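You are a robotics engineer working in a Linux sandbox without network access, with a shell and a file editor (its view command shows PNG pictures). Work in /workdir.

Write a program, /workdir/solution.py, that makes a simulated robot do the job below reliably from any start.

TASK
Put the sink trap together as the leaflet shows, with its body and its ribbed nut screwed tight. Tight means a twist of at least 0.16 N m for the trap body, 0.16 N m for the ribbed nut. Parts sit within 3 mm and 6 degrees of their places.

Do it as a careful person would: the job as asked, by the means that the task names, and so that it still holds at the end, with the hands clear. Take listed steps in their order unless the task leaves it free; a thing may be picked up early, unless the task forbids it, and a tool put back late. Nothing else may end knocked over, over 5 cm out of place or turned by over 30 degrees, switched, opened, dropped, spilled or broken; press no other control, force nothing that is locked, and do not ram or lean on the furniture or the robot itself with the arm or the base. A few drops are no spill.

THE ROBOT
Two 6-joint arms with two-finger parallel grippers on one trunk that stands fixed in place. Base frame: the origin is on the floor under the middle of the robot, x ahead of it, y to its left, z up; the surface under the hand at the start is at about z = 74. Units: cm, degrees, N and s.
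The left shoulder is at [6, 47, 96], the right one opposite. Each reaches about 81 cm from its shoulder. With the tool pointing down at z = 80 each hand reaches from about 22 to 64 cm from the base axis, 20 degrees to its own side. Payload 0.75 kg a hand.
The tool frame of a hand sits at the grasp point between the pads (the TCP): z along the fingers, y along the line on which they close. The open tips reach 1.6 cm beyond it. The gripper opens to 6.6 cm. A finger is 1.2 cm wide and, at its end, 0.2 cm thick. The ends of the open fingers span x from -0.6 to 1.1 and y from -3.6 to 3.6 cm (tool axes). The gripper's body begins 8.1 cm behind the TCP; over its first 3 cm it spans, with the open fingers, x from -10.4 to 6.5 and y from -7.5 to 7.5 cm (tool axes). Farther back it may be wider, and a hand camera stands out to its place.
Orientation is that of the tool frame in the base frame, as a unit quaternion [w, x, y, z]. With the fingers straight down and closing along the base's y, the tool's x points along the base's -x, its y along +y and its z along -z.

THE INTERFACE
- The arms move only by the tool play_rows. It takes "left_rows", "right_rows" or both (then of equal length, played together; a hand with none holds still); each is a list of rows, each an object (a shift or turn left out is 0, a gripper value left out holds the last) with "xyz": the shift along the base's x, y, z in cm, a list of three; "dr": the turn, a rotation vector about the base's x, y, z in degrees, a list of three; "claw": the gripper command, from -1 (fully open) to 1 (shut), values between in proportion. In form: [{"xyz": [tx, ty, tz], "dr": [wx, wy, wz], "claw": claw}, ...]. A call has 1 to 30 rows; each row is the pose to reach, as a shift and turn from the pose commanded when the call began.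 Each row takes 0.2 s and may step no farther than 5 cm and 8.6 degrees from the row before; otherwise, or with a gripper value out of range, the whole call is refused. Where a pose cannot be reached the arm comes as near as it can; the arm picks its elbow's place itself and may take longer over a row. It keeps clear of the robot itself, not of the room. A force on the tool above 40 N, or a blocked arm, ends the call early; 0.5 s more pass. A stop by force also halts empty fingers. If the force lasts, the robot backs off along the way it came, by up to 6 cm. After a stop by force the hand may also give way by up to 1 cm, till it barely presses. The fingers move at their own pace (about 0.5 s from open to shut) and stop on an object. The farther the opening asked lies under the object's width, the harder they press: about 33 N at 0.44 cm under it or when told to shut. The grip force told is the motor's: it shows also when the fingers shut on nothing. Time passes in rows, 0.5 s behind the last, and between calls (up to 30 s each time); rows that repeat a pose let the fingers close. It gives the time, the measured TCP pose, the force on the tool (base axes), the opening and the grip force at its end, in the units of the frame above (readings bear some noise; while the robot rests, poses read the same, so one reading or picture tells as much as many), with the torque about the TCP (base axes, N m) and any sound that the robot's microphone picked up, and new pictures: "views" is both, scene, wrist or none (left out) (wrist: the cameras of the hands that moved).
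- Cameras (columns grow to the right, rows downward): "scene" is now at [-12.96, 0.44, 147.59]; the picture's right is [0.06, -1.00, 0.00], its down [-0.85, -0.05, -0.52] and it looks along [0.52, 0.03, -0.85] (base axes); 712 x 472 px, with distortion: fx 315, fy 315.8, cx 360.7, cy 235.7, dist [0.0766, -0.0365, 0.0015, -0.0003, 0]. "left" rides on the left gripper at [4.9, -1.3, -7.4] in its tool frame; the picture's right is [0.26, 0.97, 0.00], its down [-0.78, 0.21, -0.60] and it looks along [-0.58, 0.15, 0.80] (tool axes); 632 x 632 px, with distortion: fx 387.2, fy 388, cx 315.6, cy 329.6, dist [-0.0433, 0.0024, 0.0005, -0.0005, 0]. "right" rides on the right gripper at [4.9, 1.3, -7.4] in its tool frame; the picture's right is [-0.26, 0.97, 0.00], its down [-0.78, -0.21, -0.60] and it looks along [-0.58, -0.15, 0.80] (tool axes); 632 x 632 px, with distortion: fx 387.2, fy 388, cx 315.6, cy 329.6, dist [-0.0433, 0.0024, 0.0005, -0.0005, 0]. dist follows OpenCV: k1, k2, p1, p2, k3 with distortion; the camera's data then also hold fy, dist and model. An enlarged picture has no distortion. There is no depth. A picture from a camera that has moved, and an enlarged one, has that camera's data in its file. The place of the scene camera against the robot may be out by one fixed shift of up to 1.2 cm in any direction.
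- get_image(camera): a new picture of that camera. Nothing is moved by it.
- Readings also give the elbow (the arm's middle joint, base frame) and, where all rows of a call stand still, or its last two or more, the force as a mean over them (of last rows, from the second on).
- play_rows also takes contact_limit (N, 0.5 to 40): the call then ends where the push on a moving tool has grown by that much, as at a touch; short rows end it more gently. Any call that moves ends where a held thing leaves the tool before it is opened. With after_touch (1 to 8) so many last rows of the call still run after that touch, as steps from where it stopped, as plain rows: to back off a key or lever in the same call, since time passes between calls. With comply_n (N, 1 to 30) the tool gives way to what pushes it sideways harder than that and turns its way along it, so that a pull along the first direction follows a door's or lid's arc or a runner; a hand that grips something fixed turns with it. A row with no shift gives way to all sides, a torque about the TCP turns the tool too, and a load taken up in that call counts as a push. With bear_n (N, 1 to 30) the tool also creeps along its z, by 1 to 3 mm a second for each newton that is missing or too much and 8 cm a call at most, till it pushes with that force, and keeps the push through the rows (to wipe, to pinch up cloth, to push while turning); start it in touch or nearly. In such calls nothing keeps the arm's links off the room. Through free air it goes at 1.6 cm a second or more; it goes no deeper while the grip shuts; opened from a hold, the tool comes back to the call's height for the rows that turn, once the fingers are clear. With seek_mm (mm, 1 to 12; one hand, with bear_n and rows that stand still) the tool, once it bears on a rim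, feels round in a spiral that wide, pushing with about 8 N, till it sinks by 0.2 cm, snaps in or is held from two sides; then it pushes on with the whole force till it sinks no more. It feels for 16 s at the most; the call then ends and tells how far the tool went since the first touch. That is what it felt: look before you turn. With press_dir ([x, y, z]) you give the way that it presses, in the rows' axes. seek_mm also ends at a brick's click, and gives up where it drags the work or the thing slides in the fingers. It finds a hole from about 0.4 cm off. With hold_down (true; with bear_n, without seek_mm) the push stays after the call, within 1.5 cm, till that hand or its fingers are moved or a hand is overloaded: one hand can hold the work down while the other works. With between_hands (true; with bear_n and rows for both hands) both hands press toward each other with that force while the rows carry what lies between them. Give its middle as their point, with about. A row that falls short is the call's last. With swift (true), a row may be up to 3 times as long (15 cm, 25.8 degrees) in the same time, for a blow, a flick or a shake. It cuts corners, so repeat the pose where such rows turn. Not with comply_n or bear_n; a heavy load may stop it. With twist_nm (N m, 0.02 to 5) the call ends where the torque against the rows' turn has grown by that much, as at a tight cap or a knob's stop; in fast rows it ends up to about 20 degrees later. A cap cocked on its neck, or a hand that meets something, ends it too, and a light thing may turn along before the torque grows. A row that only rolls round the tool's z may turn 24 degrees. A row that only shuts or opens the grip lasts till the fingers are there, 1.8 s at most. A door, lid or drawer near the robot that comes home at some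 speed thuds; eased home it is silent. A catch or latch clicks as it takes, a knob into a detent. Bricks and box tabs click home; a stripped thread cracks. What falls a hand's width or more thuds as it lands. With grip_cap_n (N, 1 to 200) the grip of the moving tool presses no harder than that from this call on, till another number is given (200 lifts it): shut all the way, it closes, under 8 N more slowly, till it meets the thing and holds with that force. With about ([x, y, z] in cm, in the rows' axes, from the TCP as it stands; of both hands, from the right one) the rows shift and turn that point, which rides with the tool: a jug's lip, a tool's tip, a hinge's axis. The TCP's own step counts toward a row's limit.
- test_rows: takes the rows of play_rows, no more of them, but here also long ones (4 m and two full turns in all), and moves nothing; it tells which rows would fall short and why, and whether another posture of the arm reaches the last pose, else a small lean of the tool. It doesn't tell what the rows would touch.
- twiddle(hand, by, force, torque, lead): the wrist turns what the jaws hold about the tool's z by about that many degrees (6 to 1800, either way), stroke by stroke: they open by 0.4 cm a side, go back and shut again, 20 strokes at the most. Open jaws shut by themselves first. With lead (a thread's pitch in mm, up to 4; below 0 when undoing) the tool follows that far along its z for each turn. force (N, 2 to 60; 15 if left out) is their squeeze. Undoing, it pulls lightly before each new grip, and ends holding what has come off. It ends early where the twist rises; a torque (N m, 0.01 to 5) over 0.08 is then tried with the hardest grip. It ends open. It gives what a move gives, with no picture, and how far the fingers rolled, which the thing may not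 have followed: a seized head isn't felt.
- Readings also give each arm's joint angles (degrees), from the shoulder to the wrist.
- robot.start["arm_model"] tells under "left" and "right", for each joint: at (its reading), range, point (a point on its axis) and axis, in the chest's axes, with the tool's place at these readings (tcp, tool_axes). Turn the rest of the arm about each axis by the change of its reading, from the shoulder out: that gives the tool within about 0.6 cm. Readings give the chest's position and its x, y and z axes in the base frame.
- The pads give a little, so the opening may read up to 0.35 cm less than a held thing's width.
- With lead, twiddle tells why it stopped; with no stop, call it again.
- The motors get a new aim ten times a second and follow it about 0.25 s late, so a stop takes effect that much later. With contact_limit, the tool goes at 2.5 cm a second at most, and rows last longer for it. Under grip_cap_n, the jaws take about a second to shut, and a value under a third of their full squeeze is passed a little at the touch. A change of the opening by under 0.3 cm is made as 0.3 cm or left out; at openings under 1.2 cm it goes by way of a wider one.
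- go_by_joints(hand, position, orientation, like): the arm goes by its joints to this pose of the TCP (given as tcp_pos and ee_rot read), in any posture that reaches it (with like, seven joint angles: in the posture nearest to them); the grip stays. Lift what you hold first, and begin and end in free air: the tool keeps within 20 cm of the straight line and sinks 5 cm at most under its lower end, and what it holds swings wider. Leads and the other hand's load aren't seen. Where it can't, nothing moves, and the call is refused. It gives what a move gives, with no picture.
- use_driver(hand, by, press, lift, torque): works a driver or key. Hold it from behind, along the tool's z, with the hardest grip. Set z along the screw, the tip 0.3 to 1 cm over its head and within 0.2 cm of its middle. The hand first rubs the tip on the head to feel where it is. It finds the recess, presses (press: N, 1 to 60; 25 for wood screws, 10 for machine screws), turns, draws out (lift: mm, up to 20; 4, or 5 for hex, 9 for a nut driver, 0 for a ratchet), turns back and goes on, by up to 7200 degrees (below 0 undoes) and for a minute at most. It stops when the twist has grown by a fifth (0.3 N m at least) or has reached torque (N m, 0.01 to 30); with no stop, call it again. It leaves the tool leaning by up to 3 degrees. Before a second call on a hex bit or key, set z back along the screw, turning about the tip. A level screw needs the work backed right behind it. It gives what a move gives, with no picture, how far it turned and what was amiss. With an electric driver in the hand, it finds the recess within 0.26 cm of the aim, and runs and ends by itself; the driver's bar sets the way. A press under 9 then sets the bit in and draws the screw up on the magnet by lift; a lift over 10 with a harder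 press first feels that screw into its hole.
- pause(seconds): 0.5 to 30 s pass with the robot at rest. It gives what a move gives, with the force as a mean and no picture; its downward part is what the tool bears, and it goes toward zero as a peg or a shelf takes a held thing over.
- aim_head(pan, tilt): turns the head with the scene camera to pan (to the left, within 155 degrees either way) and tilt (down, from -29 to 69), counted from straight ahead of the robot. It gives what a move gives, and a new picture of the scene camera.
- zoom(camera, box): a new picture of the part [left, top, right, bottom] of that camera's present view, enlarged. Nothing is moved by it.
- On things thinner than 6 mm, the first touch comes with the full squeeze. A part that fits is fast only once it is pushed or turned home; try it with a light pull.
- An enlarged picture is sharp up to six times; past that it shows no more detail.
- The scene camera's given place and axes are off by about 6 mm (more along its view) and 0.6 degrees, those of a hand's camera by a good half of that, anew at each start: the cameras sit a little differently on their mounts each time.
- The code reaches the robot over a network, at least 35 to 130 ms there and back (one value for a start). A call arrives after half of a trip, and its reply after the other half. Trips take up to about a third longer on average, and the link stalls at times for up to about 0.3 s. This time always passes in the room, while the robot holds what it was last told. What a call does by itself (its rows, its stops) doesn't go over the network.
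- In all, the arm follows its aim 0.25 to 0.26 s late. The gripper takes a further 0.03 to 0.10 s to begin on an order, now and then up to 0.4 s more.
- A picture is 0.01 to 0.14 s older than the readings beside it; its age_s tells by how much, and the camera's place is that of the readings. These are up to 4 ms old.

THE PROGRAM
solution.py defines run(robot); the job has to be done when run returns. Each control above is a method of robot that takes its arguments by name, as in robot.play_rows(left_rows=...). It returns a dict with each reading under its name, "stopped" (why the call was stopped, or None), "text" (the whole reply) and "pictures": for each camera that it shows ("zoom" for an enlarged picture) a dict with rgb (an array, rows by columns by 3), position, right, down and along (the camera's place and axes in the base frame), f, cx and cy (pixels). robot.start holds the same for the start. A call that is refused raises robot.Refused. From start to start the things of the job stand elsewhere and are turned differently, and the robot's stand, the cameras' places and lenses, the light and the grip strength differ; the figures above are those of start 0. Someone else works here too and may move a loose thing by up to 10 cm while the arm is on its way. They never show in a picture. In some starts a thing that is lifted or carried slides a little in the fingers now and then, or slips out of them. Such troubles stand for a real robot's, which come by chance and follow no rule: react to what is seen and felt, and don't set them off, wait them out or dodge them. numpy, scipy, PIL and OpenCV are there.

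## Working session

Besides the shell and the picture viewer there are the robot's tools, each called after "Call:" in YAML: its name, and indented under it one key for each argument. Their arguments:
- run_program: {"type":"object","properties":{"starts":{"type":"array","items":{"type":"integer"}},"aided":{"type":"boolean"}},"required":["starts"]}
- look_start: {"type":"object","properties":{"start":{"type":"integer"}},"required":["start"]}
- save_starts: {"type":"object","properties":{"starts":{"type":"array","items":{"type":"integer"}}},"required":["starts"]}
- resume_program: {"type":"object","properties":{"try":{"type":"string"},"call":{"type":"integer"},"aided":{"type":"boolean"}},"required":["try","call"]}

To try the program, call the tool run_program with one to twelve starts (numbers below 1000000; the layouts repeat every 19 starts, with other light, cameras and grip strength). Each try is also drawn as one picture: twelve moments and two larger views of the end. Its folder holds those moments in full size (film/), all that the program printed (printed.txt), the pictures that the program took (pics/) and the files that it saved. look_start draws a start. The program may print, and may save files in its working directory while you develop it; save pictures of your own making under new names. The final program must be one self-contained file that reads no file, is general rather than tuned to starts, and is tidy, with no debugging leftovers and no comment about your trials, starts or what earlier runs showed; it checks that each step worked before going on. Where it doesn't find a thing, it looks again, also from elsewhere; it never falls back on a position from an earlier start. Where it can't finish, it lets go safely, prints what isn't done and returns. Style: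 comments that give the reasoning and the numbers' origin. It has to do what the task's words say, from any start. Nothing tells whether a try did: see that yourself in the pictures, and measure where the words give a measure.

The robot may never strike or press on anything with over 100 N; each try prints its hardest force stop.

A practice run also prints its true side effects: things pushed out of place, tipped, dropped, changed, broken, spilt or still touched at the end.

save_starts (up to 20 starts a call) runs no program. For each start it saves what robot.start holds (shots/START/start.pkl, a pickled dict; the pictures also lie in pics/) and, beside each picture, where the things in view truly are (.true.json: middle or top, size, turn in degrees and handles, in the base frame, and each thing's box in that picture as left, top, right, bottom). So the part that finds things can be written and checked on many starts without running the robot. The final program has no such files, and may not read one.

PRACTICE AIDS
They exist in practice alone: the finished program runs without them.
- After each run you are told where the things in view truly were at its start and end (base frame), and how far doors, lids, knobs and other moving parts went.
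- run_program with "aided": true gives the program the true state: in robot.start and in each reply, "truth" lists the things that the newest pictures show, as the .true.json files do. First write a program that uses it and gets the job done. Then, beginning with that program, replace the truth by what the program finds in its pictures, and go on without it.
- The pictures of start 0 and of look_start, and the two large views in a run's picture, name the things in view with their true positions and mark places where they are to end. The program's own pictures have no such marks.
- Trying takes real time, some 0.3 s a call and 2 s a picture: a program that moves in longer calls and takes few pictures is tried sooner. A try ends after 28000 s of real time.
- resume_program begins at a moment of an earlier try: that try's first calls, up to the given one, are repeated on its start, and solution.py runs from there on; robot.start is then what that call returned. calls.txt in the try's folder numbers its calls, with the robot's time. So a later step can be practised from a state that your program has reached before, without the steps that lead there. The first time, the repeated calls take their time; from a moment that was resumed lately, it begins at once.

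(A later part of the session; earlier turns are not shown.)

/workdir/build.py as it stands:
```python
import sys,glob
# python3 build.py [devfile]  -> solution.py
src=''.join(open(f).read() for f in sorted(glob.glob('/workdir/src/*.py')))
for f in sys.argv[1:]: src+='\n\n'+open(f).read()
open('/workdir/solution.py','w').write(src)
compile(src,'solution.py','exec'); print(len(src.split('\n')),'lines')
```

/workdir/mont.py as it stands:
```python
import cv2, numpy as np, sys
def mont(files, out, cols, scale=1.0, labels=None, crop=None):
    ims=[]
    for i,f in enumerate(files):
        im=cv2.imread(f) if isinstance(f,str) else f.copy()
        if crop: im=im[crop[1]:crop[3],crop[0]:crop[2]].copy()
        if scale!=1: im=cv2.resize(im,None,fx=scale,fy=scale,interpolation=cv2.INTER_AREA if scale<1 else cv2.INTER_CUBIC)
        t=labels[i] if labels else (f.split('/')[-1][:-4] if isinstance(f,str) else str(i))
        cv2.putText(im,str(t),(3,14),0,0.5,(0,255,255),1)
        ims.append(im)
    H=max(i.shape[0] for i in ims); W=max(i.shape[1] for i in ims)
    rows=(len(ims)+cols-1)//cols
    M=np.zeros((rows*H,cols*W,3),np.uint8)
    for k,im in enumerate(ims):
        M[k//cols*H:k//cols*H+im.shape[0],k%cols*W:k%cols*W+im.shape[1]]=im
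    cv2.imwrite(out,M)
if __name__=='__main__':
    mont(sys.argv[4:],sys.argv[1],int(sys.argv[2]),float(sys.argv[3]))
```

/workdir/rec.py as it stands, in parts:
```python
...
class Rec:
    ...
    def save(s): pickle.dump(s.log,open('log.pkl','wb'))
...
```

```bash
cd /workdir; d=$(ls -d runs/*_start215 | tail -1); grep -vE "^     m |glide" $d/out.txt | cut -c1-170
```

```text
== screw the body tight  t 384.8 n 222 (call 1)
  inspect 236 body True True [ 0.1  -0.06  5.07] lean 8.7 body[30.1, 7.4] t9 z78.9 bowl[31.2, 5.7] t0 z74.8
  DRAW 252 88.07/17 88.06/-0 89.23/-1 89.22/0 88.85/4 88.82/7 88.80/10 88.78/12 88.76/13
  inspect 257 body True True [-0.04 -0.08  5.32] lean 0.2 body[30.4, 6.9] t0 z80.3 bowl[31.1, 5.7] t0 z74.8
  stroke 270 1 0.00 150:0.02/19 90:0.08/22 30:0.04/20 -29:0.11/20 -89:0.09/20 -149:0.07/18
  inspect 275 body True True [-0.05  0.    5.12] lean 0.1 body[29.6, 5.8] t0 z80.1 bowl[31.0, 5.9] t0 z74.8
  stroke 288 1 0.00 150:-0.07/16 91:0.05/16 30:0.02/16 -29:0.09/14
  inspect 293 body True True [-0.03 -0.06  5.02] lean 0.1 body[32.0, 6.5] t0 z79.9 bowl[30.6, 6.2] t0 z74.8
  stroke 307 1 0.00 150:0.03/19 90:0.09/22 30:0.06/18 -30:0.04/17 -89:0.08/19 -149:0.07/21
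  inspect 312 body True True [-0.06  0.02  4.8 ] lean 0.1 body[30.9, 7.8] t0 z79.7 bowl[30.4, 6.4] t0 z74.8
  stroke 327 1 0.00 150:0.00/18 90:0.02/16 30:0.06/19 -30:0.03/15 -89:0.07/16 -150:0.02/17
  inspect 332 body True True [-0.01  0.01  4.57] lean 0.1 body[29.0, 7.7] t0 z79.5 bowl[30.1, 6.8] t0 z74.8
  stroke 344 1 0.00 150:-0.01/15 91:0.03/13 31:0.27/19
  inspect 349 body True True [ 0.01 -0.02  4.53] lean 0.5 body[30.9, 7.9] t0 z79.4 bowl[29.6, 7.3] t0 z74.8
  DRAW set back 367 bowl[29.6, 7.2] t0 z74.8 -> bowl[31.2, 5.5] t1 z74.8 [31.23  5.45 74.78]
  inspect 372 body True True [-0.02  0.03  4.55] lean 0.3 body[32.6, 6.1] t0 z79.4 bowl[31.3, 5.4] t0 z74.8
  stroke 386 1 0.37 150:-0.03/17 125:-0.06/6 125:0.05/2 125:0.01/1 125:0.05/24 121:0.33/19 115:0.42/18
  inspect 391 body True True [0.02 0.02 4.56] lean 0.3 body[32.3, 5.9] t0 z79.4 bowl[30.9, 5.9] t0 z74.8
== fit the pipe  t 703.3 n 395 (call 174)
  pick pipe left cost 0.2 slant 25 q [ -9.  30. 102.  -4.  23.   7.] -> [-59.  14. 104.   1.  37.  -2.] [30.87  5.77 85.17] pipe[56.0, 38.6] t0 z74.8
  held 417 3.09 lean 1.3 pipe[56.0, 38.7] t1 z76.5
   aim 421 [-0.14 -0.05  9.88] lean 0.6 pipe[30.7, 6.0] t0 z89.2 body[32.3, 5.9] t0 z79.4
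   aim 428 [ 0.01 -0.05  8.25] lean 0.0 pipe[30.8, 5.9] t1 z87.6 body[32.3, 5.9] t0 z79.4
  inspect 439 pipe True True [-0.    0.01  5.8 ] lean 0.2 pipe[30.8, 5.9] t0 z85.2 body[32.3, 5.9] t0 z79.4
== fit the washer  t 776.4 n 440 (call 219)
  pick washer right cost 0.3 slant 10 q [ 52.  30. 107.  -2.  34.   1.] -> [66. 44. 42.  0. 84. -1.] [30.87  5.75 94.36] wash[34.5, -13.5] t0 z75.6
  held 458 0.21 lean 4.3 wash[34.4, -13.6] t4 z77.2
   aim 462 [-0.15  0.02 10.63] lean 1.5 wash[30.7, 5.8] t2 z95.7 pipe[30.8, 5.9] t0 z85.2
   aim 465 [ 0.04 -0.03 11.24] lean 14.5 wash[30.9, 5.9] t15 z95.7 pipe[30.8, 5.9] t0 z85.2
   aim 475 [0.03 0.32 8.14] lean 3.2 wash[30.6, 6.1] t2 z93.3 pipe[30.7, 6.0] t2 z85.2
  inspect 481 washer True True [0.03 0.01 2.19] lean 0.2 wash[30.9, 5.9] t0 z87.4 pipe[30.9, 5.9] t0 z85.2
== fit the nut  t 844.7 n 482 (call 261)
  pick nut right cost 0.6 slant 25 q [ 52.  40.  91.  14.  25. -25.] -> [65. 33. 76.  1. 45. -1.] [30.87  5.81 87.03] nut[38.2, -2.2] t0 z74.8
  held 501 4.83 lean 1.2 nut[38.3, -2.1] t0 z76.6
   aim 505 [-0.2  -0.1   9.99] lean 2.6 nut[30.9, 5.7] t3 z95.0 pipe[30.9, 5.9] t0 z85.2
   aim 512 [0.04 0.06 6.85] lean 0.4 nut[30.8, 6.0] t1 z92.0 pipe[30.9, 5.9] t0 z85.2
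  inspect 526 nut True True [ 0.   -0.04  1.93] lean 0.3 nut[30.7, 5.8] t0 z87.1 pipe[30.7, 5.8] t0 z85.2
== screw the nut tight  t 917.0 n 527 (call 306)
  inspect 541 nut True True [ 0.   -0.03  1.88] lean 1.6 nut[30.7, 5.8] t0 z87.1 pipe[30.7, 5.8] t0 z85.2
  stroke 554 1 0.00 150:-0.02/24 91:0.04/20 31:0.11/16 -29:0.06/17 -90:0.08/21 -149:0.08/21
  inspect 559 nut True True [ 0.01 -0.01  1.61] lean 2.0 nut[30.5, 5.9] t0 z86.9 pipe[30.5, 6.0] t0 z85.2
  stroke 574 1 0.00 150:-0.05/22 90:0.06/15 30:0.08/15 -30:0.04/18 -90:0.02/18 -150:0.05/18
  inspect 579 nut True True [ 0.01 -0.03  1.38] lean 1.8 nut[30.3, 6.2] t0 z86.6 pipe[30.3, 6.2] t0 z85.2
  DRAW set back 598 bowl[30.3, 6.2] t0 z74.8 -> bowl[31.3, 5.4] t1 z74.8 [31.24  5.41 74.75]
  inspect 603 nut True True [ 0.02 -0.01  1.42] lean 0.9 nut[31.3, 5.4] t0 z86.6 pipe[31.3, 5.4] t0 z85.2
  stroke 613 1 0.00 150:0.04/18 90:0.03/14 31:0.06/14
  inspect 618 nut True True [ 0.03 -0.06  1.35] lean 0.7 nut[30.8, 5.4] t0 z86.5 pipe[30.8, 5.5] t0 z85.2
  stroke 630 1 0.00 150:0.02/14 90:0.04/13 30:0.02/13 -30:0.07/14
  inspect 635 nut True True [ 0.02 -0.06  1.21] lean 0.4 nut[30.3, 5.6] t0 z86.4 pipe[30.3, 5.6] t0 z85.2
  stroke 653 1 0.33 150:-0.02/20 90:0.04/15 31:0.07/18 -30:0.09/17 -73:-0.05/7 -73:0.01/2 -73:0.02/2 -73:0.02/25 -77:0.32/21 -83:0.34/18
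  inspect 658 nut True True [-0.05 -0.09  0.96] lean 2.1 nut[29.9, 6.1] t0 z86.2 pipe[30.0, 6.1] t0 z85.2
```

```bash
cd /workdir; python3 build.py; python3 -m pyflakes solution.py 2>&1 | head; grep -nE "open\(|pickle|truth|LOG|imread|np\.load" solution.py; awk 'length>120' solution.py | wc -l; cp solution.py sol083.py; sed -n 1,32p solution.py
```

```text
2285 lines
python3.13: No module named pyflakes
0
"""Put the sink trap together: bowl, basket, seal, body (screwed), pipe, washer, nut (screwed),
socket, grid and stopper, in the leaflet's order.

The joints read several degrees off, and the fits have half a millimetre of play.  So the outlines of
the parts are fitted to the pictures, and one Kalman filter learns from these fits both where the parts
are and how the arms and cameras err.  One hand works while the other watches from the side.  Each step
is checked by sight; after a mishap the hands are cleared, all is looked at anew, and it is tried again.
"""
import collections
import contextlib
import itertools

import cv2
import numpy as np
from scipy.spatial import ConvexHull
from scipy.spatial.transform import Rotation


class Trouble(Exception):
    """A step didn't work out."""


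# ------------------------------------------------------------------------------------------
# Geometry.  Lengths are in cm, angles in degrees, poses are 4 x 4 matrices in the base frame.
# ------------------------------------------------------------------------------------------
UP = np.array([0.0, 0.0, 1.0])
DOWN = np.diag([-1.0, 1.0, -1.0])       # the tool's axes with the fingers straight down


def turn(vector):
    """The rotation matrix of a rotation vector in degrees."""
    return cv2.Rodrigues(np.radians(np.array(vector, float)))[0]
```

Call:
run_program:
  starts: [148,149,150,151,152,153,154,155,156,157,158,159]

```text
start 148: the program ran to its end; ended at 1237 s after 696 calls; force stops 0; side effects: none; picture: runs/083_start148/film.png
truly, at the start (base frame, cm): dirt basket middle [31.0, 16.2, 78.2], turned -174.0 degrees; trap seal middle [34.5, 6.5, 75.8], turned -90.0 degrees; inlet pipe middle [57.2, 26.0, 79.0], turned -11.0 degrees; pipe washer middle [34.5, -23.5, 75.9], turned -90.0 degrees; waste socket middle [54.7, -19.9, 76.8], turned -40.0 degrees; waste grid middle [46.0, -31.7, 75.7], turned 103.0 degrees; waste stopper middle [41.5, -23.2, 76.4], turned 154.0 degrees; trap body middle [53.8, 14.1, 77.4], turned -36.0 degrees; ribbed nut middle [54.2, -6.2, 75.9], turned 15.0 degrees; trap bowl middle [47.0, -8.5, 77.6], turned -90.0 degrees; prep board middle [43.0, -8.5, 74.8], turned -90.0 degrees
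truly, at the end (base frame, cm): inlet pipe middle [30.0, -7.8, 89.4], turned -132.0 degrees; waste socket middle [30.0, -7.8, 93.9], turned -12.0 degrees; waste grid middle [30.0, -7.8, 95.2], turned -16.0 degrees; waste stopper middle [30.0, -7.9, 96.2], turned 34.0 degrees; trap body middle [29.0, -8.7, 83.4], turned -136.0 degrees; ribbed nut middle [30.0, -7.7, 87.3], turned -46.0 degrees; trap bowl middle [30.0, -7.7, 77.6], turned -120.0 degrees; sugar pot middle [45.5, 66.7, 76.6], turned -125.0 degrees
The trap is together; the twists read 0.33 N m at the body, 0.32 N m at the nut.

start 149: the program ran to its end; ended at 1301 s after 736 calls; force stops 0; side effects: none; picture: runs/083_start149/film.png
truly, at the start (base frame, cm): dirt basket middle [45.6, 31.3, 78.2], turned 41.0 degrees; trap seal middle [44.5, 16.5, 75.8], turned -90.0 degrees; inlet pipe middle [67.5, 34.6, 79.0], turned 130.0 degrees; pipe washer middle [44.5, -13.5, 75.9], turned -90.0 degrees; waste socket middle [44.9, -31.9, 76.8], turned 170.0 degrees; waste grid middle [62.1, -11.5, 75.7], turned -23.0 degrees; waste stopper middle [51.6, -19.5, 76.4], turned 52.0 degrees; trap body middle [56.5, 21.8, 77.4], turned 16.0 degrees; ribbed nut middle [43.7, -3.2, 75.9], turned 165.0 degrees; prep board middle [53.0, 1.5, 74.8], turned -90.0 degrees; trap bowl middle [57.0, 1.5, 77.6], turned -90.0 degrees
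truly, at the end (base frame, cm): dirt basket middle [40.4, 7.9, 78.6], turned 70.0 degrees; trap seal middle [40.4, 7.9, 79.2], turned 109.0 degrees; inlet pipe middle [40.3, 7.9, 89.4], turned 29.0 degrees; pipe washer middle [40.3, 7.9, 87.7], turned 92.0 degrees; waste socket middle [40.4, 7.9, 93.9], turned 54.0 degrees; waste grid middle [40.4, 7.9, 95.2], turned 2.0 degrees; waste stopper middle [40.4, 7.9, 96.2], turned -5.0 degrees; trap body middle [39.3, 8.8, 83.4], turned 139.0 degrees; ribbed nut middle [40.3, 7.9, 87.3], turned 94.0 degrees; trap bowl middle [40.3, 7.9, 77.6], turned -159.0 degrees
To fit the seal: the seal isn't in its place.
The trap is together; the twists read 0.41 N m at the body, 0.44 N m at the nut.

start 150: the program ran to its end; ended at 1213 s after 668 calls; force stops 0; side effects: none; picture: runs/083_start150/film.png
truly, at the start (base frame, cm): dirt basket middle [49.2, 38.2, 78.2], turned 81.0 degrees; trap seal middle [29.5, 16.5, 75.8], turned -90.0 degrees; inlet pipe middle [37.1, 35.7, 79.0], turned 60.0 degrees; pipe washer middle [29.5, -13.5, 75.9], turned -90.0 degrees; waste socket middle [28.7, -7.2, 76.8], turned 7.0 degrees; waste grid middle [40.9, -18.1, 75.7], turned 150.0 degrees; waste stopper middle [41.9, -32.5, 76.4], turned 41.0 degrees; trap body middle [41.3, 20.6, 77.4], turned -33.0 degrees; ribbed nut middle [29.3, -32.8, 75.9], turned 65.0 degrees; trap bowl middle [42.0, 1.5, 77.6], turned -90.0 degrees; prep board middle [38.0, 1.5, 74.8], turned -90.0 degrees; leaflet middle [67.8, 9.0, 87.3], turned -91.0 degrees
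truly, at the end (base frame, cm): dirt basket middle [24.8, 5.5, 78.6], turned -46.0 degrees; inlet pipe middle [24.8, 5.5, 89.4], turned 106.0 degrees; waste socket middle [24.8, 5.6, 93.9], turned -126.0 degrees; waste grid middle [24.8, 5.6, 95.2], turned 20.0 degrees; waste stopper middle [24.8, 5.6, 96.2], turned -63.0 degrees; trap body middle [23.8, 6.5, 83.4], turned 136.0 degrees; ribbed nut middle [24.8, 5.5, 87.3], turned -83.0 degrees; trap bowl middle [24.8, 5.5, 77.6], turned 34.0 degrees
To stand the bowl: the bowl slipped out of the fingers.
The trap is together; the twists read 0.36 N m at the body, 0.33 N m at the nut.

start 151: the program ran to its end; ended at 1379 s after 766 calls; force stops 0; side effects: none; picture: runs/083_start151/film.png
truly, at the start (base frame, cm): dirt basket middle [39.2, 34.9, 78.2], turned -110.0 degrees; trap seal middle [34.5, 11.5, 75.8], turned -90.0 degrees; inlet pipe middle [38.9, 2.1, 79.0], turned -39.0 degrees; pipe washer middle [34.5, -18.5, 75.9], turned -90.0 degrees; waste socket middle [45.3, 10.1, 76.8], turned -109.0 degrees; waste grid middle [50.2, -40.5, 75.7], turned -171.0 degrees; waste stopper middle [36.9, -34.7, 76.4], turned -90.0 degrees; trap body middle [44.0, 22.2, 77.4], turned 13.0 degrees; ribbed nut middle [47.5, -21.4, 75.9], turned 7.0 degrees; trap bowl middle [47.0, -3.5, 77.6], turned -90.0 degrees; prep board middle [43.0, -3.5, 74.8], turned -90.0 degrees; leaflet middle [73.3, 4.1, 87.3], turned -85.0 degrees
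truly, at the end (base frame, cm): trap seal middle [30.0, -5.1, 79.2], turned -152.0 degrees; inlet pipe middle [30.1, -5.0, 89.4], turned -54.0 degrees; waste socket middle [30.1, -5.0, 93.9], turned -125.0 degrees; waste grid middle [30.1, -5.1, 95.2], turned 56.0 degrees; waste stopper middle [30.1, -5.1, 96.2], turned 165.0 degrees; trap body middle [31.5, -5.0, 83.4], turned 2.0 degrees; ribbed nut middle [30.0, -5.0, 87.3], turned 11.0 degrees; trap bowl middle [30.0, -5.0, 77.6], turned -145.0 degrees
To fit the seal: the seal isn't in its place.
To fit the grid: the right arm was stopped (stopped in row 10 (right hand): the held thing left the tool; the commanded pose is now the measured one).
The trap is together; the twists read 0.35 N m at the body, 0.32 N m at the nut.

start 152: the program ran to its end; ended at 1196 s after 680 calls; force stops 0; side effects: none; picture: runs/083_start152/film.png
truly, at the start (base frame, cm): dirt basket middle [37.0, 23.5, 78.2], turned -110.0 degrees; trap seal middle [29.5, 11.5, 75.8], turned -90.0 degrees; inlet pipe middle [50.6, 2.9, 79.0], turned 33.0 degrees; pipe washer middle [29.5, -18.5, 75.9], turned -90.0 degrees; waste socket middle [49.8, -4.6, 76.8], turned 69.0 degrees; waste grid middle [39.1, -20.7, 75.7], turned 122.0 degrees; waste stopper middle [40.8, -41.9, 76.4], turned 60.0 degrees; trap body middle [37.2, 7.7, 77.4], turned -85.0 degrees; ribbed nut middle [48.6, -31.0, 75.9], turned 177.0 degrees; trap bowl middle [42.0, -3.5, 77.6], turned -90.0 degrees; prep board middle [38.0, -3.5, 74.8], turned -90.0 degrees; leaflet middle [67.9, 5.2, 87.3], turned -92.0 degrees
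truly, at the end (base frame, cm): inlet pipe middle [25.6, -4.2, 89.4], turned -11.0 degrees; pipe washer middle [25.6, -4.2, 87.7], turned -80.0 degrees; waste socket middle [25.6, -4.2, 93.9], turned 93.0 degrees; waste grid middle [25.6, -4.2, 95.2], turned -60.0 degrees; waste stopper middle [25.5, -4.2, 96.2], turned -96.0 degrees; trap body middle [24.2, -4.1, 83.4], turned 174.0 degrees; ribbed nut middle [25.6, -4.3, 87.3], turned -151.0 degrees; trap bowl middle [25.6, -4.3, 77.6], turned -169.0 degrees
The trap is together; the twists read 0.45 N m at the body, 0.34 N m at the nut.

start 153: the program ran to its end; ended at 1254 s after 704 calls; force stops 0; side effects: none; picture: runs/083_start153/film.png
truly, at the start (base frame, cm): dirt basket middle [45.5, 9.1, 78.2], turned 125.0 degrees; trap seal middle [29.5, 16.5, 75.8], turned -90.0 degrees; inlet pipe middle [51.0, 40.2, 79.0], turned 58.0 degrees; pipe washer middle [29.5, -13.5, 75.9], turned -90.0 degrees; waste socket middle [52.3, -27.9, 76.8], turned -42.0 degrees; waste grid middle [30.1, 0.6, 75.7], turned -37.0 degrees; waste stopper middle [30.3, -20.6, 76.4], turned 95.0 degrees; trap body middle [49.1, 17.2, 77.4], turned 6.0 degrees; ribbed nut middle [28.4, -29.5, 75.9], turned 14.0 degrees; trap bowl middle [42.0, 1.5, 77.6], turned -90.0 degrees; prep board middle [38.0, 1.5, 74.8], turned -90.0 degrees; leaflet middle [68.3, 0.1, 87.3], turned -98.0 degrees
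truly, at the end (base frame, cm): trap seal middle [39.1, -3.7, 79.2], turned 180.0 degrees; inlet pipe middle [39.2, -3.7, 89.4], turned -55.0 degrees; waste socket middle [39.2, -3.7, 93.9], turned 139.0 degrees; waste grid middle [39.1, -3.7, 95.2], turned -8.0 degrees; waste stopper middle [39.2, -3.7, 96.2], turned -39.0 degrees; trap body middle [37.7, -3.7, 83.4], turned -178.0 degrees; ribbed nut middle [39.1, -3.7, 87.3], turned -172.0 degrees
To fit the socket: the socket isn't where it was.
The trap is together; the twists read 0.38 N m at the body, 0.44 N m at the nut.

start 154: the program ran to its end; ended at 1205 s after 684 calls; force stops 0; side effects: none; picture: runs/083_start154/film.png
truly, at the start (base frame, cm): dirt basket middle [39.8, 22.8, 78.2], turned 151.0 degrees; trap seal middle [34.5, 6.5, 75.8], turned -90.0 degrees; inlet pipe middle [56.2, -3.0, 79.0], turned -78.0 degrees; pipe washer middle [34.5, -23.5, 75.9], turned -90.0 degrees; waste socket middle [42.4, -47.5, 76.8], turned -65.0 degrees; waste grid middle [55.4, -38.7, 75.7], turned 102.0 degrees; waste stopper middle [35.2, -14.9, 76.4], turned -168.0 degrees; trap body middle [56.4, 21.6, 77.4], turned -147.0 degrees; ribbed nut middle [43.8, -38.8, 75.9], turned 164.0 degrees; trap bowl middle [47.0, -8.5, 77.6], turned -90.0 degrees; prep board middle [43.0, -8.5, 74.8], turned -90.0 degrees; leaflet middle [70.8, -16.8, 87.3], turned -91.0 degrees
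truly, at the end (base frame, cm): dirt basket middle [30.6, -5.7, 78.6], turned -161.0 degrees; inlet pipe middle [30.5, -5.7, 89.4], turned -87.0 degrees; waste socket middle [30.5, -5.8, 93.9], turned 144.0 degrees; waste grid middle [30.6, -5.8, 95.2], turned 149.0 degrees; waste stopper middle [30.6, -5.8, 96.2], turned 67.0 degrees; trap body middle [29.5, -4.8, 83.4], turned 138.0 degrees; ribbed nut middle [30.5, -5.7, 87.3], turned -33.0 degrees; trap bowl middle [30.5, -5.7, 77.6], turned 152.0 degrees
The trap is together; the twists read 0.35 N m at the body, 0.43 N m at the nut.

start 155: the program ran to its end; ended at 1213 s after 704 calls; force stops 0; side effects: none; picture: runs/083_start155/film.png
truly, at the start (base frame, cm): dirt basket middle [52.8, 3.8, 78.2], turned 10.0 degrees; trap seal middle [34.5, 6.5, 75.8], turned -90.0 degrees; inlet pipe middle [55.8, 28.4, 79.0], turned 153.0 degrees; pipe washer middle [34.5, -23.5, 75.9], turned -90.0 degrees; waste socket middle [34.8, -5.7, 76.8], turned -177.0 degrees; waste grid middle [33.0, -43.3, 75.7], turned 95.0 degrees; waste stopper middle [49.0, -22.6, 76.4], turned 29.0 degrees; trap body middle [38.0, 25.7, 77.4], turned -127.0 degrees; ribbed nut middle [55.4, -15.5, 75.9], turned -80.0 degrees; trap bowl middle [47.0, -8.5, 77.6], turned -90.0 degrees; prep board middle [43.0, -8.5, 74.8], turned -90.0 degrees
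truly, at the end (base frame, cm): trap seal middle [43.6, -6.9, 79.2], turned -138.0 degrees; inlet pipe middle [43.6, -7.0, 89.4], turned 102.0 degrees; waste socket middle [43.6, -7.0, 93.9], turned 174.0 degrees; waste grid middle [43.6, -7.0, 95.2], turned -75.0 degrees; waste stopper middle [43.6, -7.0, 96.2], turned 47.0 degrees; trap body middle [43.7, -8.4, 83.4], turned -83.0 degrees; ribbed nut middle [43.5, -7.0, 87.3], turned -117.0 degrees; sugar pot middle [45.5, 66.7, 76.6], turned -125.0 degrees
To fit the pipe: the left arm was stopped (it fell short).
The trap is together; the twists read 0.45 N m at the body, 0.36 N m at the nut.

start 156: the program ran to its end; ended at 2134 s after 1043 calls; force stops 0; side effects: none; picture: runs/083_start156/film.png
truly, at the start (base frame, cm): dirt basket middle [37.0, 33.3, 78.2], turned -107.0 degrees; trap seal middle [34.5, 16.5, 75.8], turned -90.0 degrees; inlet pipe middle [43.1, 10.2, 79.0], turned -158.0 degrees; pipe washer middle [34.5, -13.5, 75.9], turned -90.0 degrees; waste socket middle [51.7, -26.4, 76.8], turned 170.0 degrees; waste grid middle [34.0, 1.4, 75.7], turned 83.0 degrees; waste stopper middle [53.9, -8.9, 76.4], turned -10.0 degrees; trap body middle [56.1, 31.9, 77.4], turned 51.0 degrees; ribbed nut middle [44.0, -41.9, 75.8], turned -58.0 degrees; trap bowl middle [47.0, 1.5, 77.6], turned -90.0 degrees; prep board middle [43.0, 1.5, 74.8], turned -90.0 degrees
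truly, at the end (base frame, cm): trap seal middle [41.3, -6.0, 79.2], turned 5.0 degrees; inlet pipe middle [41.3, -5.9, 89.4], turned 132.0 degrees; waste socket middle [41.3, -5.9, 93.9], turned -176.0 degrees; waste grid middle [40.8, -5.2, 96.8], turned 130.0 degrees; trap body middle [40.5, -7.2, 83.4], turned -121.0 degrees; ribbed nut middle [41.3, -5.9, 87.3], turned 11.0 degrees
To fit the grid: the right arm was stopped (stopped in row 24 (right hand): the held thing left the tool; the commanded pose is now the measured one).
To fit the grid: the grid isn't to be found.
To fit the grid: the grid isn't to be found.
To fit the grid: the grid isn't to be found.
To fit the grid: the grid isn't to be found.
To fit the grid: the grid isn't to be found.
To fit the grid: the grid isn't to be found.
To fit the grid: the grid isn't to be found.
Not done: fit the grid, fit the stopper.

start 157: the program ran to its end; ended at 1199 s after 657 calls; force stops 0; side effects: none; picture: runs/083_start157/film.png
truly, at the start (base frame, cm): dirt basket middle [39.8, -5.7, 78.2], turned 165.0 degrees; trap seal middle [34.5, 11.5, 75.8], turned -90.0 degrees; inlet pipe middle [51.8, 37.6, 79.0], turned -52.0 degrees; pipe washer middle [34.5, -18.5, 75.9], turned -90.0 degrees; waste socket middle [52.5, -14.7, 76.8], turned 33.0 degrees; waste grid middle [52.8, -33.8, 75.7], turned -158.0 degrees; waste stopper middle [37.7, -37.0, 76.4], turned -56.0 degrees; trap body middle [46.8, 9.8, 77.4], turned 162.0 degrees; ribbed nut middle [32.3, -25.6, 75.9], turned 16.0 degrees; trap bowl middle [47.0, -3.5, 77.6], turned -90.0 degrees; prep board middle [43.0, -3.5, 74.8], turned -90.0 degrees; leaflet middle [72.7, -5.4, 87.3], turned -87.0 degrees
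truly, at the end (base frame, cm): inlet pipe middle [30.3, 2.3, 89.4], turned 23.0 degrees; waste socket middle [30.3, 2.3, 93.9], turned 64.0 degrees; waste grid middle [30.3, 2.2, 95.2], turned -108.0 degrees; waste stopper middle [30.3, 2.2, 96.2], turned -158.0 degrees; trap body middle [31.0, 1.1, 83.4], turned -59.0 degrees; ribbed nut middle [30.3, 2.3, 87.3], turned -130.0 degrees
The trap is together; the twists read 0.38 N m at the body, 0.36 N m at the nut.

start 158: the program ran to its end; ended at 1215 s after 677 calls; force stops 0; side effects: none; picture: runs/083_start158/film.png
truly, at the start (base frame, cm): dirt basket middle [38.4, 33.5, 78.2], turned 126.0 degrees; trap seal middle [34.5, 16.5, 75.8], turned -90.0 degrees; inlet pipe middle [56.0, 38.6, 79.0], turned -144.0 degrees; pipe washer middle [34.5, -13.5, 75.9], turned -90.0 degrees; waste socket middle [50.5, -36.9, 76.8], turned -131.0 degrees; waste grid middle [51.5, -22.0, 75.7], turned 137.0 degrees; waste stopper middle [47.1, -5.8, 76.4], turned 10.0 degrees; trap body middle [48.4, 21.4, 77.4], turned -71.0 degrees; ribbed nut middle [38.2, -2.2, 75.9], turned -168.0 degrees; trap bowl middle [47.0, 1.5, 77.6], turned -90.0 degrees; prep board middle [43.0, 1.5, 74.8], turned -90.0 degrees; leaflet middle [72.3, 9.1, 87.3], turned -93.0 degrees
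truly, at the end (base frame, cm): dirt basket middle [29.9, 7.2, 78.6], turned 150.0 degrees; inlet pipe middle [30.0, 7.2, 89.4], turned 115.0 degrees; waste socket middle [29.9, 7.2, 93.9], turned 81.0 degrees; waste grid middle [29.9, 7.2, 95.2], turned -171.0 degrees; waste stopper middle [29.9, 7.1, 96.2], turned 43.0 degrees; trap body middle [31.4, 7.4, 83.4], turned 3.0 degrees; ribbed nut middle [30.0, 7.3, 87.3], turned 146.0 degrees; trap bowl middle [29.9, 7.3, 77.6], turned -158.0 degrees
The trap is together; the twists read 0.37 N m at the body, 0.40 N m at the nut.

start 159: the program ran to its end; ended at 1453 s after 757 calls; force stops 0; side effects: none; picture: runs/083_start159/film.png
truly, at the start (base frame, cm): dirt basket middle [42.5, 31.5, 78.2], turned -172.0 degrees; trap seal middle [29.5, 16.5, 75.8], turned -90.0 degrees; inlet pipe middle [31.1, 6.2, 79.0], turned -109.0 degrees; pipe washer middle [29.5, -13.5, 75.9], turned -90.0 degrees; waste socket middle [41.6, -7.5, 76.8], turned -117.0 degrees; waste grid middle [46.1, -27.4, 75.7], turned -132.0 degrees; waste stopper middle [34.8, -24.7, 76.4], turned -126.0 degrees; trap body middle [51.2, 38.6, 77.4], turned 83.0 degrees; ribbed nut middle [30.3, -39.1, 75.9], turned 147.0 degrees; trap bowl middle [42.0, 1.5, 77.6], turned -90.0 degrees; prep board middle [38.0, 1.5, 74.8], turned -90.0 degrees; leaflet middle [66.5, -8.0, 87.3], turned -92.0 degrees
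truly, at the end (base frame, cm): inlet pipe middle [25.5, -6.2, 89.4], turned 4.0 degrees; waste socket middle [25.6, -6.2, 93.9], turned -109.0 degrees; waste grid middle [25.5, -6.2, 95.2], turned 129.0 degrees; waste stopper middle [25.5, -6.2, 96.2], turned 52.0 degrees; trap body middle [25.0, -7.6, 83.4], turned -110.0 degrees; ribbed nut middle [25.5, -6.3, 87.3], turned 0.0 degrees; trap bowl middle [25.5, -6.3, 77.6], turned -152.0 degrees
To fit the stopper: the stopper isn't where it was.
The trap is together; the twists read 0.35 N m at the body, 0.34 N m at the nut.
```

```bash
cd /workdir; cat t46.py | head -30; python3 t46.py '083_start*' 2>&1 | tail -14; python3 - <<'E'
from PIL import Image, ImageDraw
import glob
o=Image.new('RGB',(4*480,3*420))
for i,d in enumerate(sorted(glob.glob('runs/083_start*'))):
    im=Image.open(d+'/film.png').convert('RGB'); w,h=im.size
    c=im.crop((0,600,w,h)).resize((480*2,300)).crop((0,0,480,300)) if 0 else im.crop((100,640,580,1000)).resize((480,360))
    o.paste(c,(i%4*480,i//4*420)); ImageDraw.Draw(o).text((i%4*480+5,i//4*420+365),d[-3:])
o.save('v/e.png')
E
ls runs/083_start156/pics | wc -l; grep -n . runs/083_start156/calls.txt | awk 'NR>600 && NR<720' | awk '{printf "%s %s %s; ",$1,$2,$4}'; cat pt.py
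```

```text
# strokes by their frame: a zoom pair, then moves with one settle (go_by_joints) and >=3 long turning calls or tugs, then a zoom pair
import glob,sys
for pat in sys.argv[1:]:
  for d in sorted(glob.glob('runs/'+pat)):
    c=[l.split() for l in open(d+'/calls.txt')]
    t=[float(x[1]) for x in c]; dt=[0]+[b-a for a,b in zip(t,t[1:])]
    z=[i for i,x in enumerate(c) if x[3] in('zoom','get_image','aim_head')]
    print(d)
    for a,b in zip(z,z[1:]):
        seg=range(a+1,b)
        if len(seg)>8 and c[b-3][3]=='go_by_joints' and c[b-1][3]==c[b-2][3]=='play_rows' and dt[b-1]<2.2 and dt[b-2]<1.7:
            print('   %.0f'%t[a],' '.join('%.1f%s'%(dt[i],'g'*(c[i][3]!='play_rows')) for i in seg))
   499 7.5 6.6 3.8 1.4 1.5 1.4 1.5 1.4 1.5 1.0 2.4 2.5 2.4 2.6 0.8g 0.9g 1.0 0.8 0.9 0.9g 1.4 1.8
   808 3.6 1.5 1.5 1.4 1.5 1.4 1.4 1.0 2.5 2.4 2.4 2.4 2.5 0.9g 1.4 1.8
   838 7.4 6.6 4.2 1.5 1.4 1.5 1.4 1.4 1.5 1.1 2.4 2.4 2.5 2.5 2.4 0.9g 1.5 1.8
   883 7.3 6.6 4.3 1.4 1.5 1.4 1.5 1.4 1.5 1.1 2.4 2.4 2.5 2.4 2.4 0.9g 1.4 1.9
   928 7.4 6.6 4.7 1.4 1.4 1.5 1.4 1.5 1.0 2.4 2.5 2.4 0.9g 1.0 0.9 0.8 0.8 1.1 0.8 0.9g 1.4 1.9
runs/083_start158
   406 2.9 1.4 1.4 1.4 1.4 1.4 1.4 1.4 1.0 2.4 2.4 2.4 2.4 2.3 0.9g 1.4 1.8
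   436 7.5 6.6 3.8 1.3 1.4 1.4 1.4 1.4 1.4 1.0 2.4 2.4 2.4 2.4 2.4 0.8g 1.4 1.9
   479 7.4 6.8 3.8 1.4 1.3 1.4 1.4 1.4 1.4 1.0 2.5 2.4 2.5 2.4 2.3 0.9g 1.4 1.8
   847 7.4 6.6 4.4 1.4 1.4 1.4 1.3 1.4 1.4 1.0 2.4 2.4 2.4 2.4 2.4 1.0g 1.4 1.8
   935 7.4 6.6 4.6 1.4 1.4 1.4 1.3 1.4 1.4 1.0 2.4 2.4 2.4 3.6 0.8g 1.0 0.8 0.8 0.8g 1.4 1.8
runs/083_start159
   650 7.4 6.6 3.9 1.4 1.4 1.4 1.5 1.4 1.4 1.0 2.5 2.4 2.4 2.5 1.9 0.8g 0.8g 1.1 0.8 0.8 0.9g 1.4 1.9
   1038 7.3 6.6 4.7 1.4 1.4 1.4 1.4 1.4 1.5 1.0 2.4 2.4 2.5 2.4 2.4 0.9g 1.4 1.8
694
601:601 1087.6 zoom; 602:602 1091.8 play_rows; 603:603 1098.4 play_rows; 604:604 1099.2 play_rows; 605:605 1105.8 play_rows; 606:606 1107.2 play_rows; 607:607 1107.2 zoom; 608:608 1107.3 zoom; 609:609 1107.4 zoom; 610:610 1107.5 zoom; 611:611 1108.9 play_rows; 612:612 1113.9 play_rows; 613:613 1114.0 zoom; 614:614 1116.5 play_rows; 615:615 1116.6 zoom; 616:616 1118.1 play_rows; 617:617 1119.5 play_rows; 618:618 1120.9 play_rows; 619:619 1122.2 play_rows; 620:620 1123.6 play_rows; 621:621 1125.3 play_rows; 622:622 1125.5 zoom; 623:623 1131.1 play_rows; 624:624 1135.7 play_rows; 625:625 1135.8 zoom; 626:626 1135.8 zoom; 627:627 1138.3 play_rows; 628:628 1139.6 play_rows; 629:629 1141.0 play_rows; 630:630 1141.1 zoom; 631:631 1141.2 zoom; 632:632 1142.9 play_rows; 633:633 1144.2 play_rows; 634:634 1145.6 play_rows; 635:635 1147.0 play_rows; 636:636 1148.4 play_rows; 637:637 1149.7 play_rows; 638:638 1151.1 play_rows; 639:639 1152.5 play_rows; 640:640 1153.8 play_rows; 641:641 1155.4 play_rows; 642:642 1155.5 zoom; 643:643 1155.6 zoom; 644:644 1160.5 play_rows; 645:645 1166.7 play_rows; 646:646 1166.8 zoom; 647:647 1166.8 zoom; 648:648 1166.9 zoom; 649:649 1167.0 zoom; 650:650 1168.5 play_rows; 651:651 1175.2 play_rows; 652:652 1178.2 play_rows; 653:653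 1178.2 zoom; 654:654 1180.7 play_rows; 655:655 1180.8 zoom; 656:656 1182.3 play_rows; 657:657 1183.6 play_rows; 658:658 1185.0 play_rows; 659:659 1186.4 play_rows; 660:660 1187.7 play_rows; 661:661 1189.3 play_rows; 662:662 1189.4 zoom; 663:663 1195.3 play_rows; 664:664 1196.1 go_by_joints; 665:665 1196.9 go_by_joints; 666:666 1197.7 go_by_joints; 667:667 1199.2 play_rows; 668:668 1200.4 play_rows; 669:669 1202.0 play_rows; 670:670 1206.4 play_rows; 671:671 1206.5 zoom; 672:672 1206.5 zoom; 673:673 1206.6 zoom; 674:674 1206.7 zoom; 675:675 1207.8 zoom; 676:676 1212.6 play_rows; 677:677 1218.0 play_rows; 678:678 1218.1 get_image; 679:679 1218.3 get_image; 680:680 1218.5 zoom; 681:681 1218.6 zoom; 682:682 1219.2 zoom; 683:683 1219.2 zoom; 684:684 1224.4 play_rows; 685:685 1229.8 play_rows; 686:686 1233.8 play_rows; 687:687 1233.9 get_image; 688:688 1239.5 play_rows; 689:689 1243.5 play_rows; 690:690 1243.5 get_image; 691:691 1249.2 play_rows; 692:692 1252.2 play_rows; 693:693 1252.2 get_image; 694:694 1256.8 play_rows; 695:695 1259.6 play_rows; 696:696 1259.7 get_image; 697:697 1263.9 play_rows; 698:698 1266.5 play_rows; 699:699 1266.5 get_image; 700:700 1270.4 play_rows; 701:701 1272.8 play_rows; 702:702 1272.9 get_image; 703:703 1276.6 play_rows; 704:704 1281.2 play_rows; 705:705 1281.2 get_image; 706:706 1285.6 play_rows; 707:707 1285.7 get_image; 708:708 1290.6 play_rows; 709:709 1295.0 play_rows; 710:710 1295.0 get_image; 711:711 1300.7 play_rows; 712:712 1304.7 play_rows; 713:713 1304.8 get_image; 714:714 1310.0 play_rows; 715:715 1313.8 play_rows; 716:716 1313.9 get_image; 717:717 1318.8 play_rows; 718:718 1322.3 play_rows; 719:719 1322.4 get_image; # pt.py RUN t0 t1 [cols scale]: montage of the pictures of a clean run between two robot times
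import sys,glob,os
from mont import mont
d=sorted(glob.glob('runs/*'+sys.argv[1]))[-1]
calls=[l.split() for l in open(d+'/calls.txt')]
calls=[c for c in calls if c[3] in('zoom','get_image','aim_head')]
fs=sorted([f for f in glob.glob(d+'/pics/*.png') if not os.path.basename(f).startswith('000_')],key=lambda f:int(os.path.basename(f).split('_')[0]))
assert len(fs)==len(calls),(len(fs),len(calls))
sel=[(c,f) for c,f in zip(calls,fs) if float(sys.argv[2])<=float(c[1])<=float(sys.argv[3])]
print([(c[0],c[1],os.path.basename(f)) for c,f in sel])
mont([f for _,f in sel],'v/m.png',int(sys.argv[4]) if len(sys.argv)>4 else 5,float(sys.argv[5]) if len(sys.argv)>5 else 0.5,labels=[c[0]+' '+c[1] for c,_ in sel])
```

View /workdir/runs/083_start156/film.png

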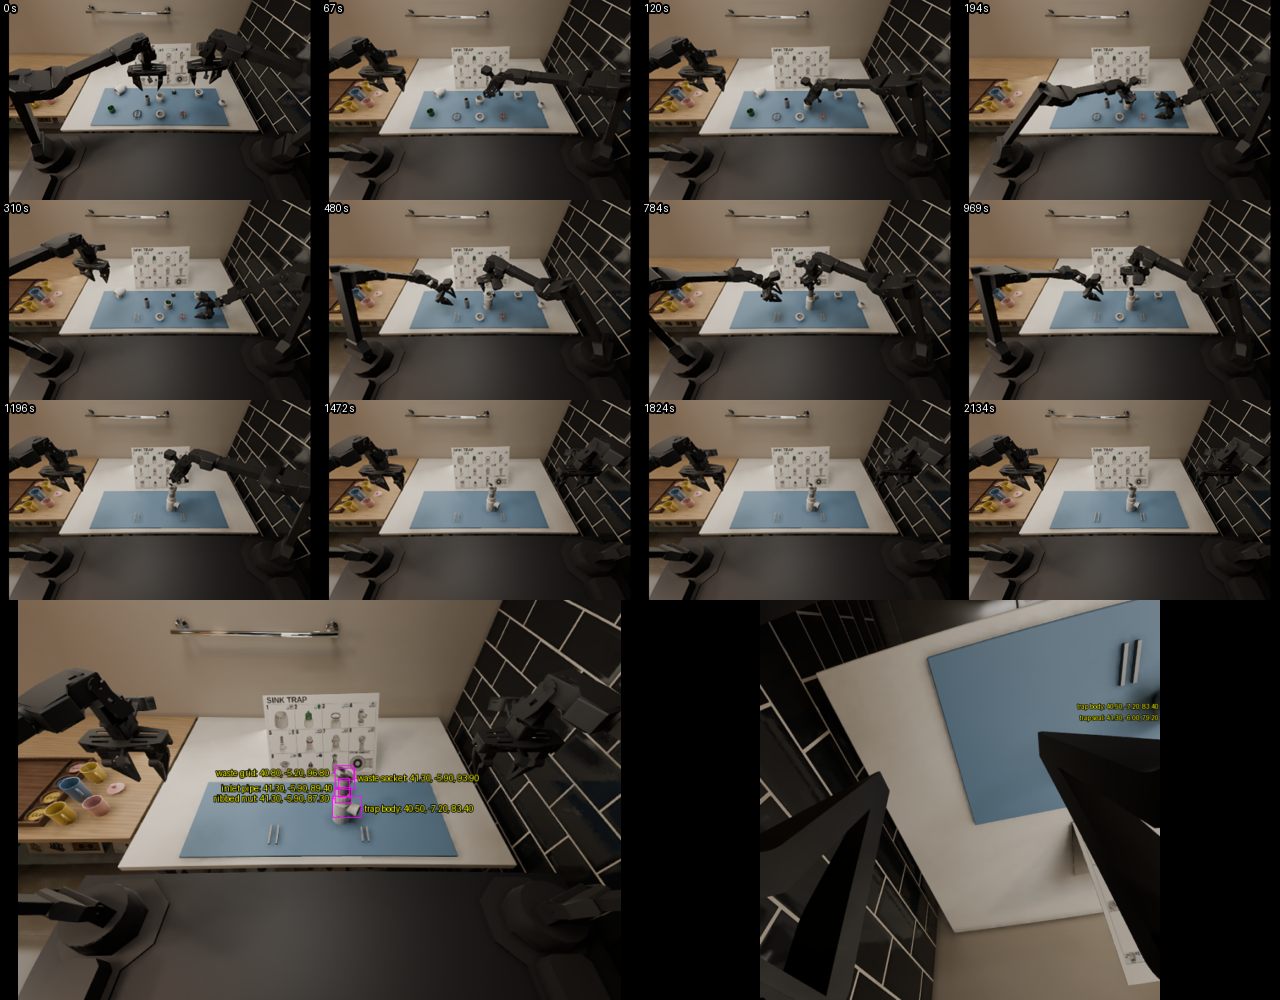

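View /workdir/v/e.png

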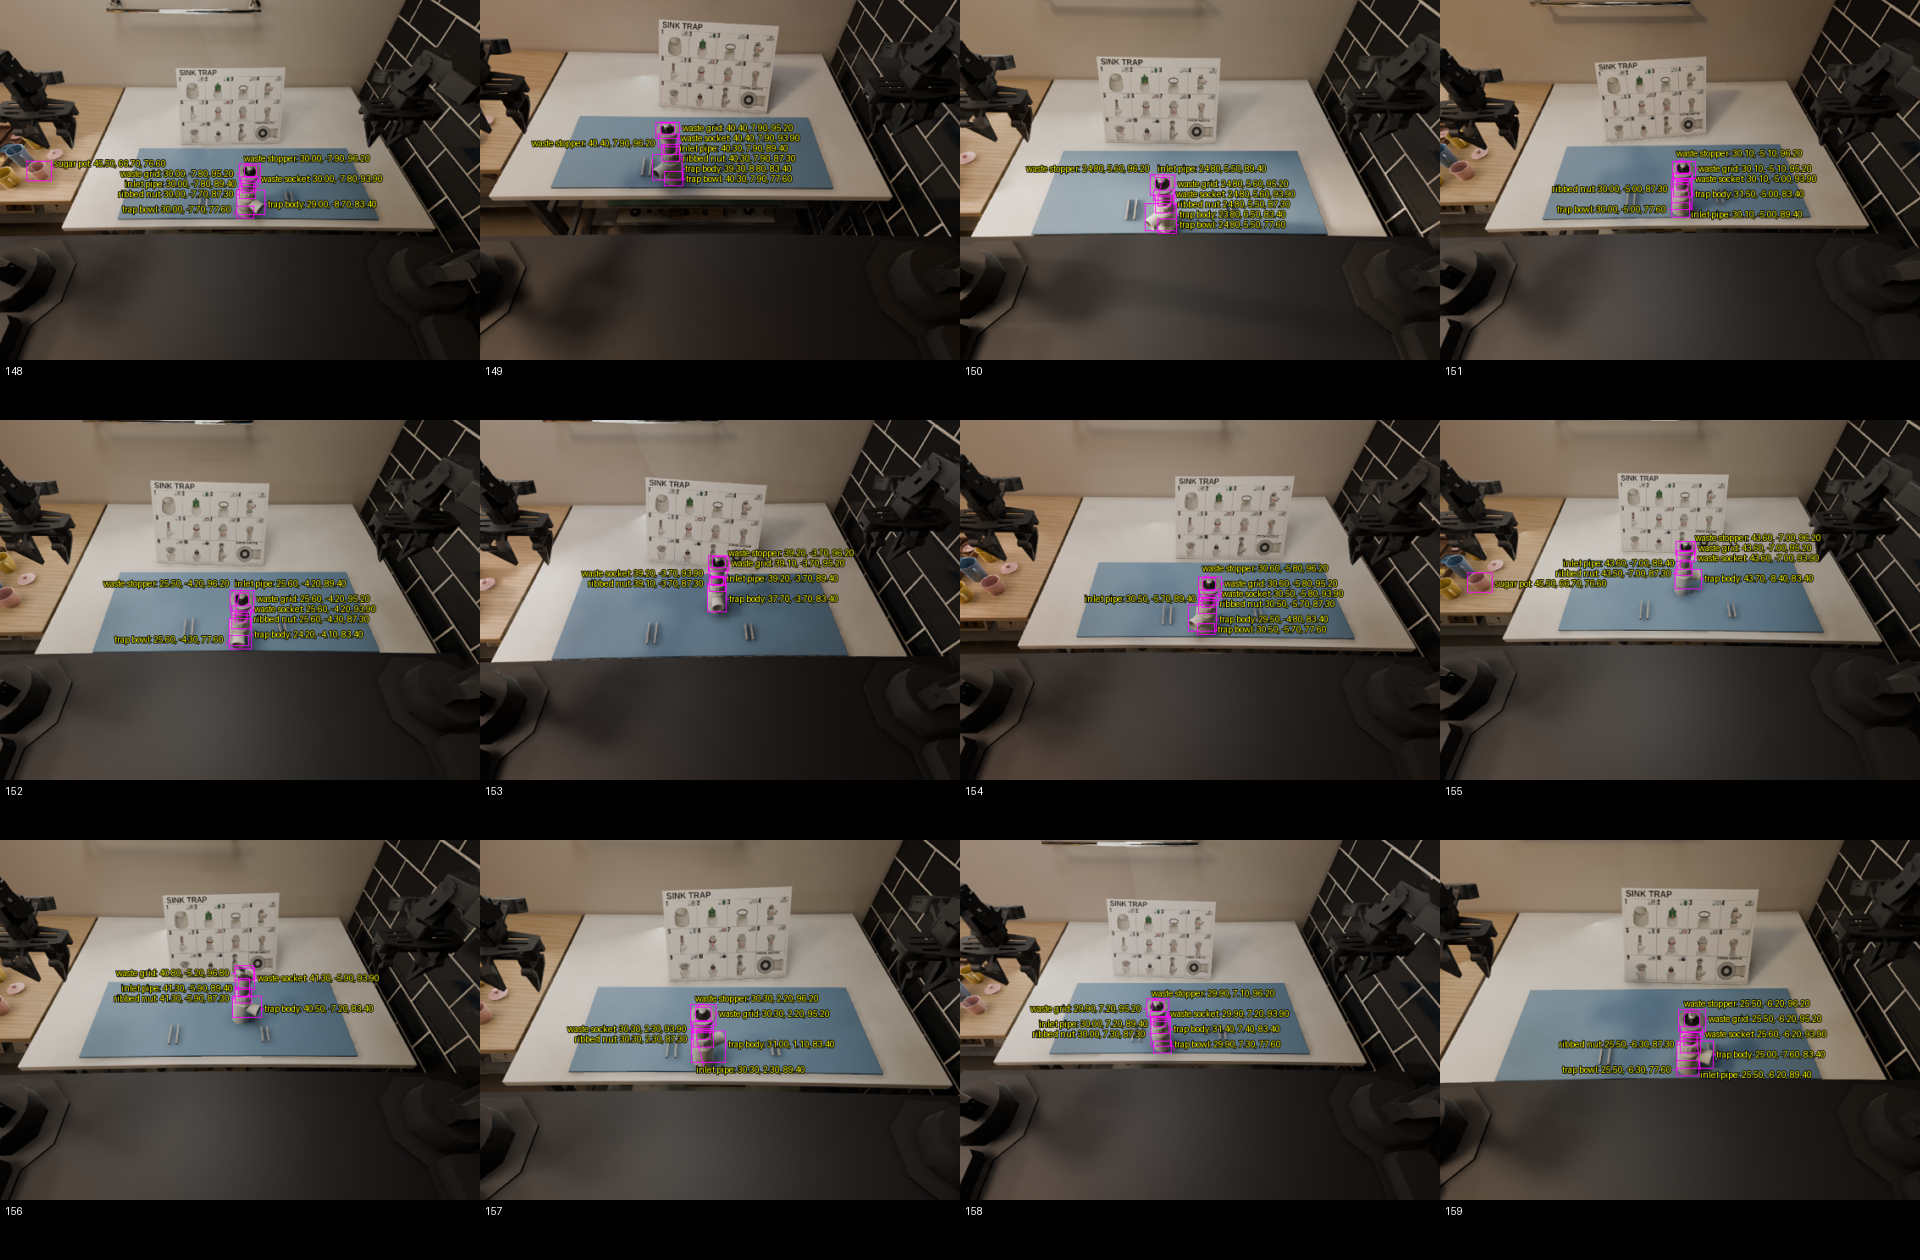

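```bash
cd /workdir; cat t45.py; sed "s/07\[12\]/083/; s/071/083/g" t45.py > t51.py; python3 t51.py 2>&1 | tail -15; python3 pt.py 083_start156 1206.6 1219.3 4 0.6
```

```text
# count the screwing strokes of clean runs from the rhythm of their calls
import glob,re,sys
for d in sorted(glob.glob('runs/05[234]_*')+glob.glob('runs/07[1-9]_*')):
    c=[l.split() for l in open(d+'/calls.txt')]
    t=[float(x[1]) for x in c]; dt=[0]+[b-a for a,b in zip(t,t[1:])]
    groups=[]
    for i in range(3,len(c)-12):
        # push (about 1.0 s) after a closing row, followed by turning calls
        if c[i][3]=='play_rows' and 0.85<dt[i]<1.2 and c[i-1][3]=='play_rows' and 1.2<dt[i-1]<2.2 and c[i+1][3]=='play_rows':
            k=0
            while k<5 and c[i+1+k][3]=='play_rows' and 2.1<dt[i+1+k]<3.0: k+=1
            j=i+1
            while c[j][3]!='zoom' and j<len(c)-1: j+=1
            g=sum(x[3]=='go_by_joints' for x in c[i:j])
            if g and j-i<24 and (k or g>=3):
                if groups and t[i]-groups[-1][-1][0]<120: groups[-1].append((t[i],k,g))
                else: groups.append([(t[i],k,g)])
    print(d[5:],' | '.join(' '.join('%d%s'%(k,'T'*(g>1)) for _,k,g in G) for G in groups))
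072_start140 5 5 5 4T | 5 5 5 3T
072_start141 5 5 5 4T | 5 5 4 4 0T
072_start142 5 5 5 | 5 5 4T
072_start143 5 5 5 4T | 5 5 5 4T
072_start144 5 5 5 4T | 5 5 5
072_start145 1T | 5 5 5 3T
072_start146 5 5 5 4T | 5 5 5 3T
072_start147 5 5 5 4T | 5 5 5 3T
073_start145 1T
074_start145 1T
075_start145 
076_start202 5 5 5 3 1T | 3 5 4 2T
077_start145 5 5 5 4T
078_start202 
079_start202 
[('673', '1206.6', '727_zoom.png'), ('674', '1206.7', '728_zoom.png'), ('675', '1207.8', '729_zoom.png'), ('678', '1218.1', '732_left.png'), ('679', '1218.3', '733_right.png'), ('680', '1218.5', '734_zoom.png'), ('681', '1218.6', '735_zoom.png'), ('682', '1219.2', '736_zoom.png'), ('683', '1219.2', '737_zoom.png')]
```

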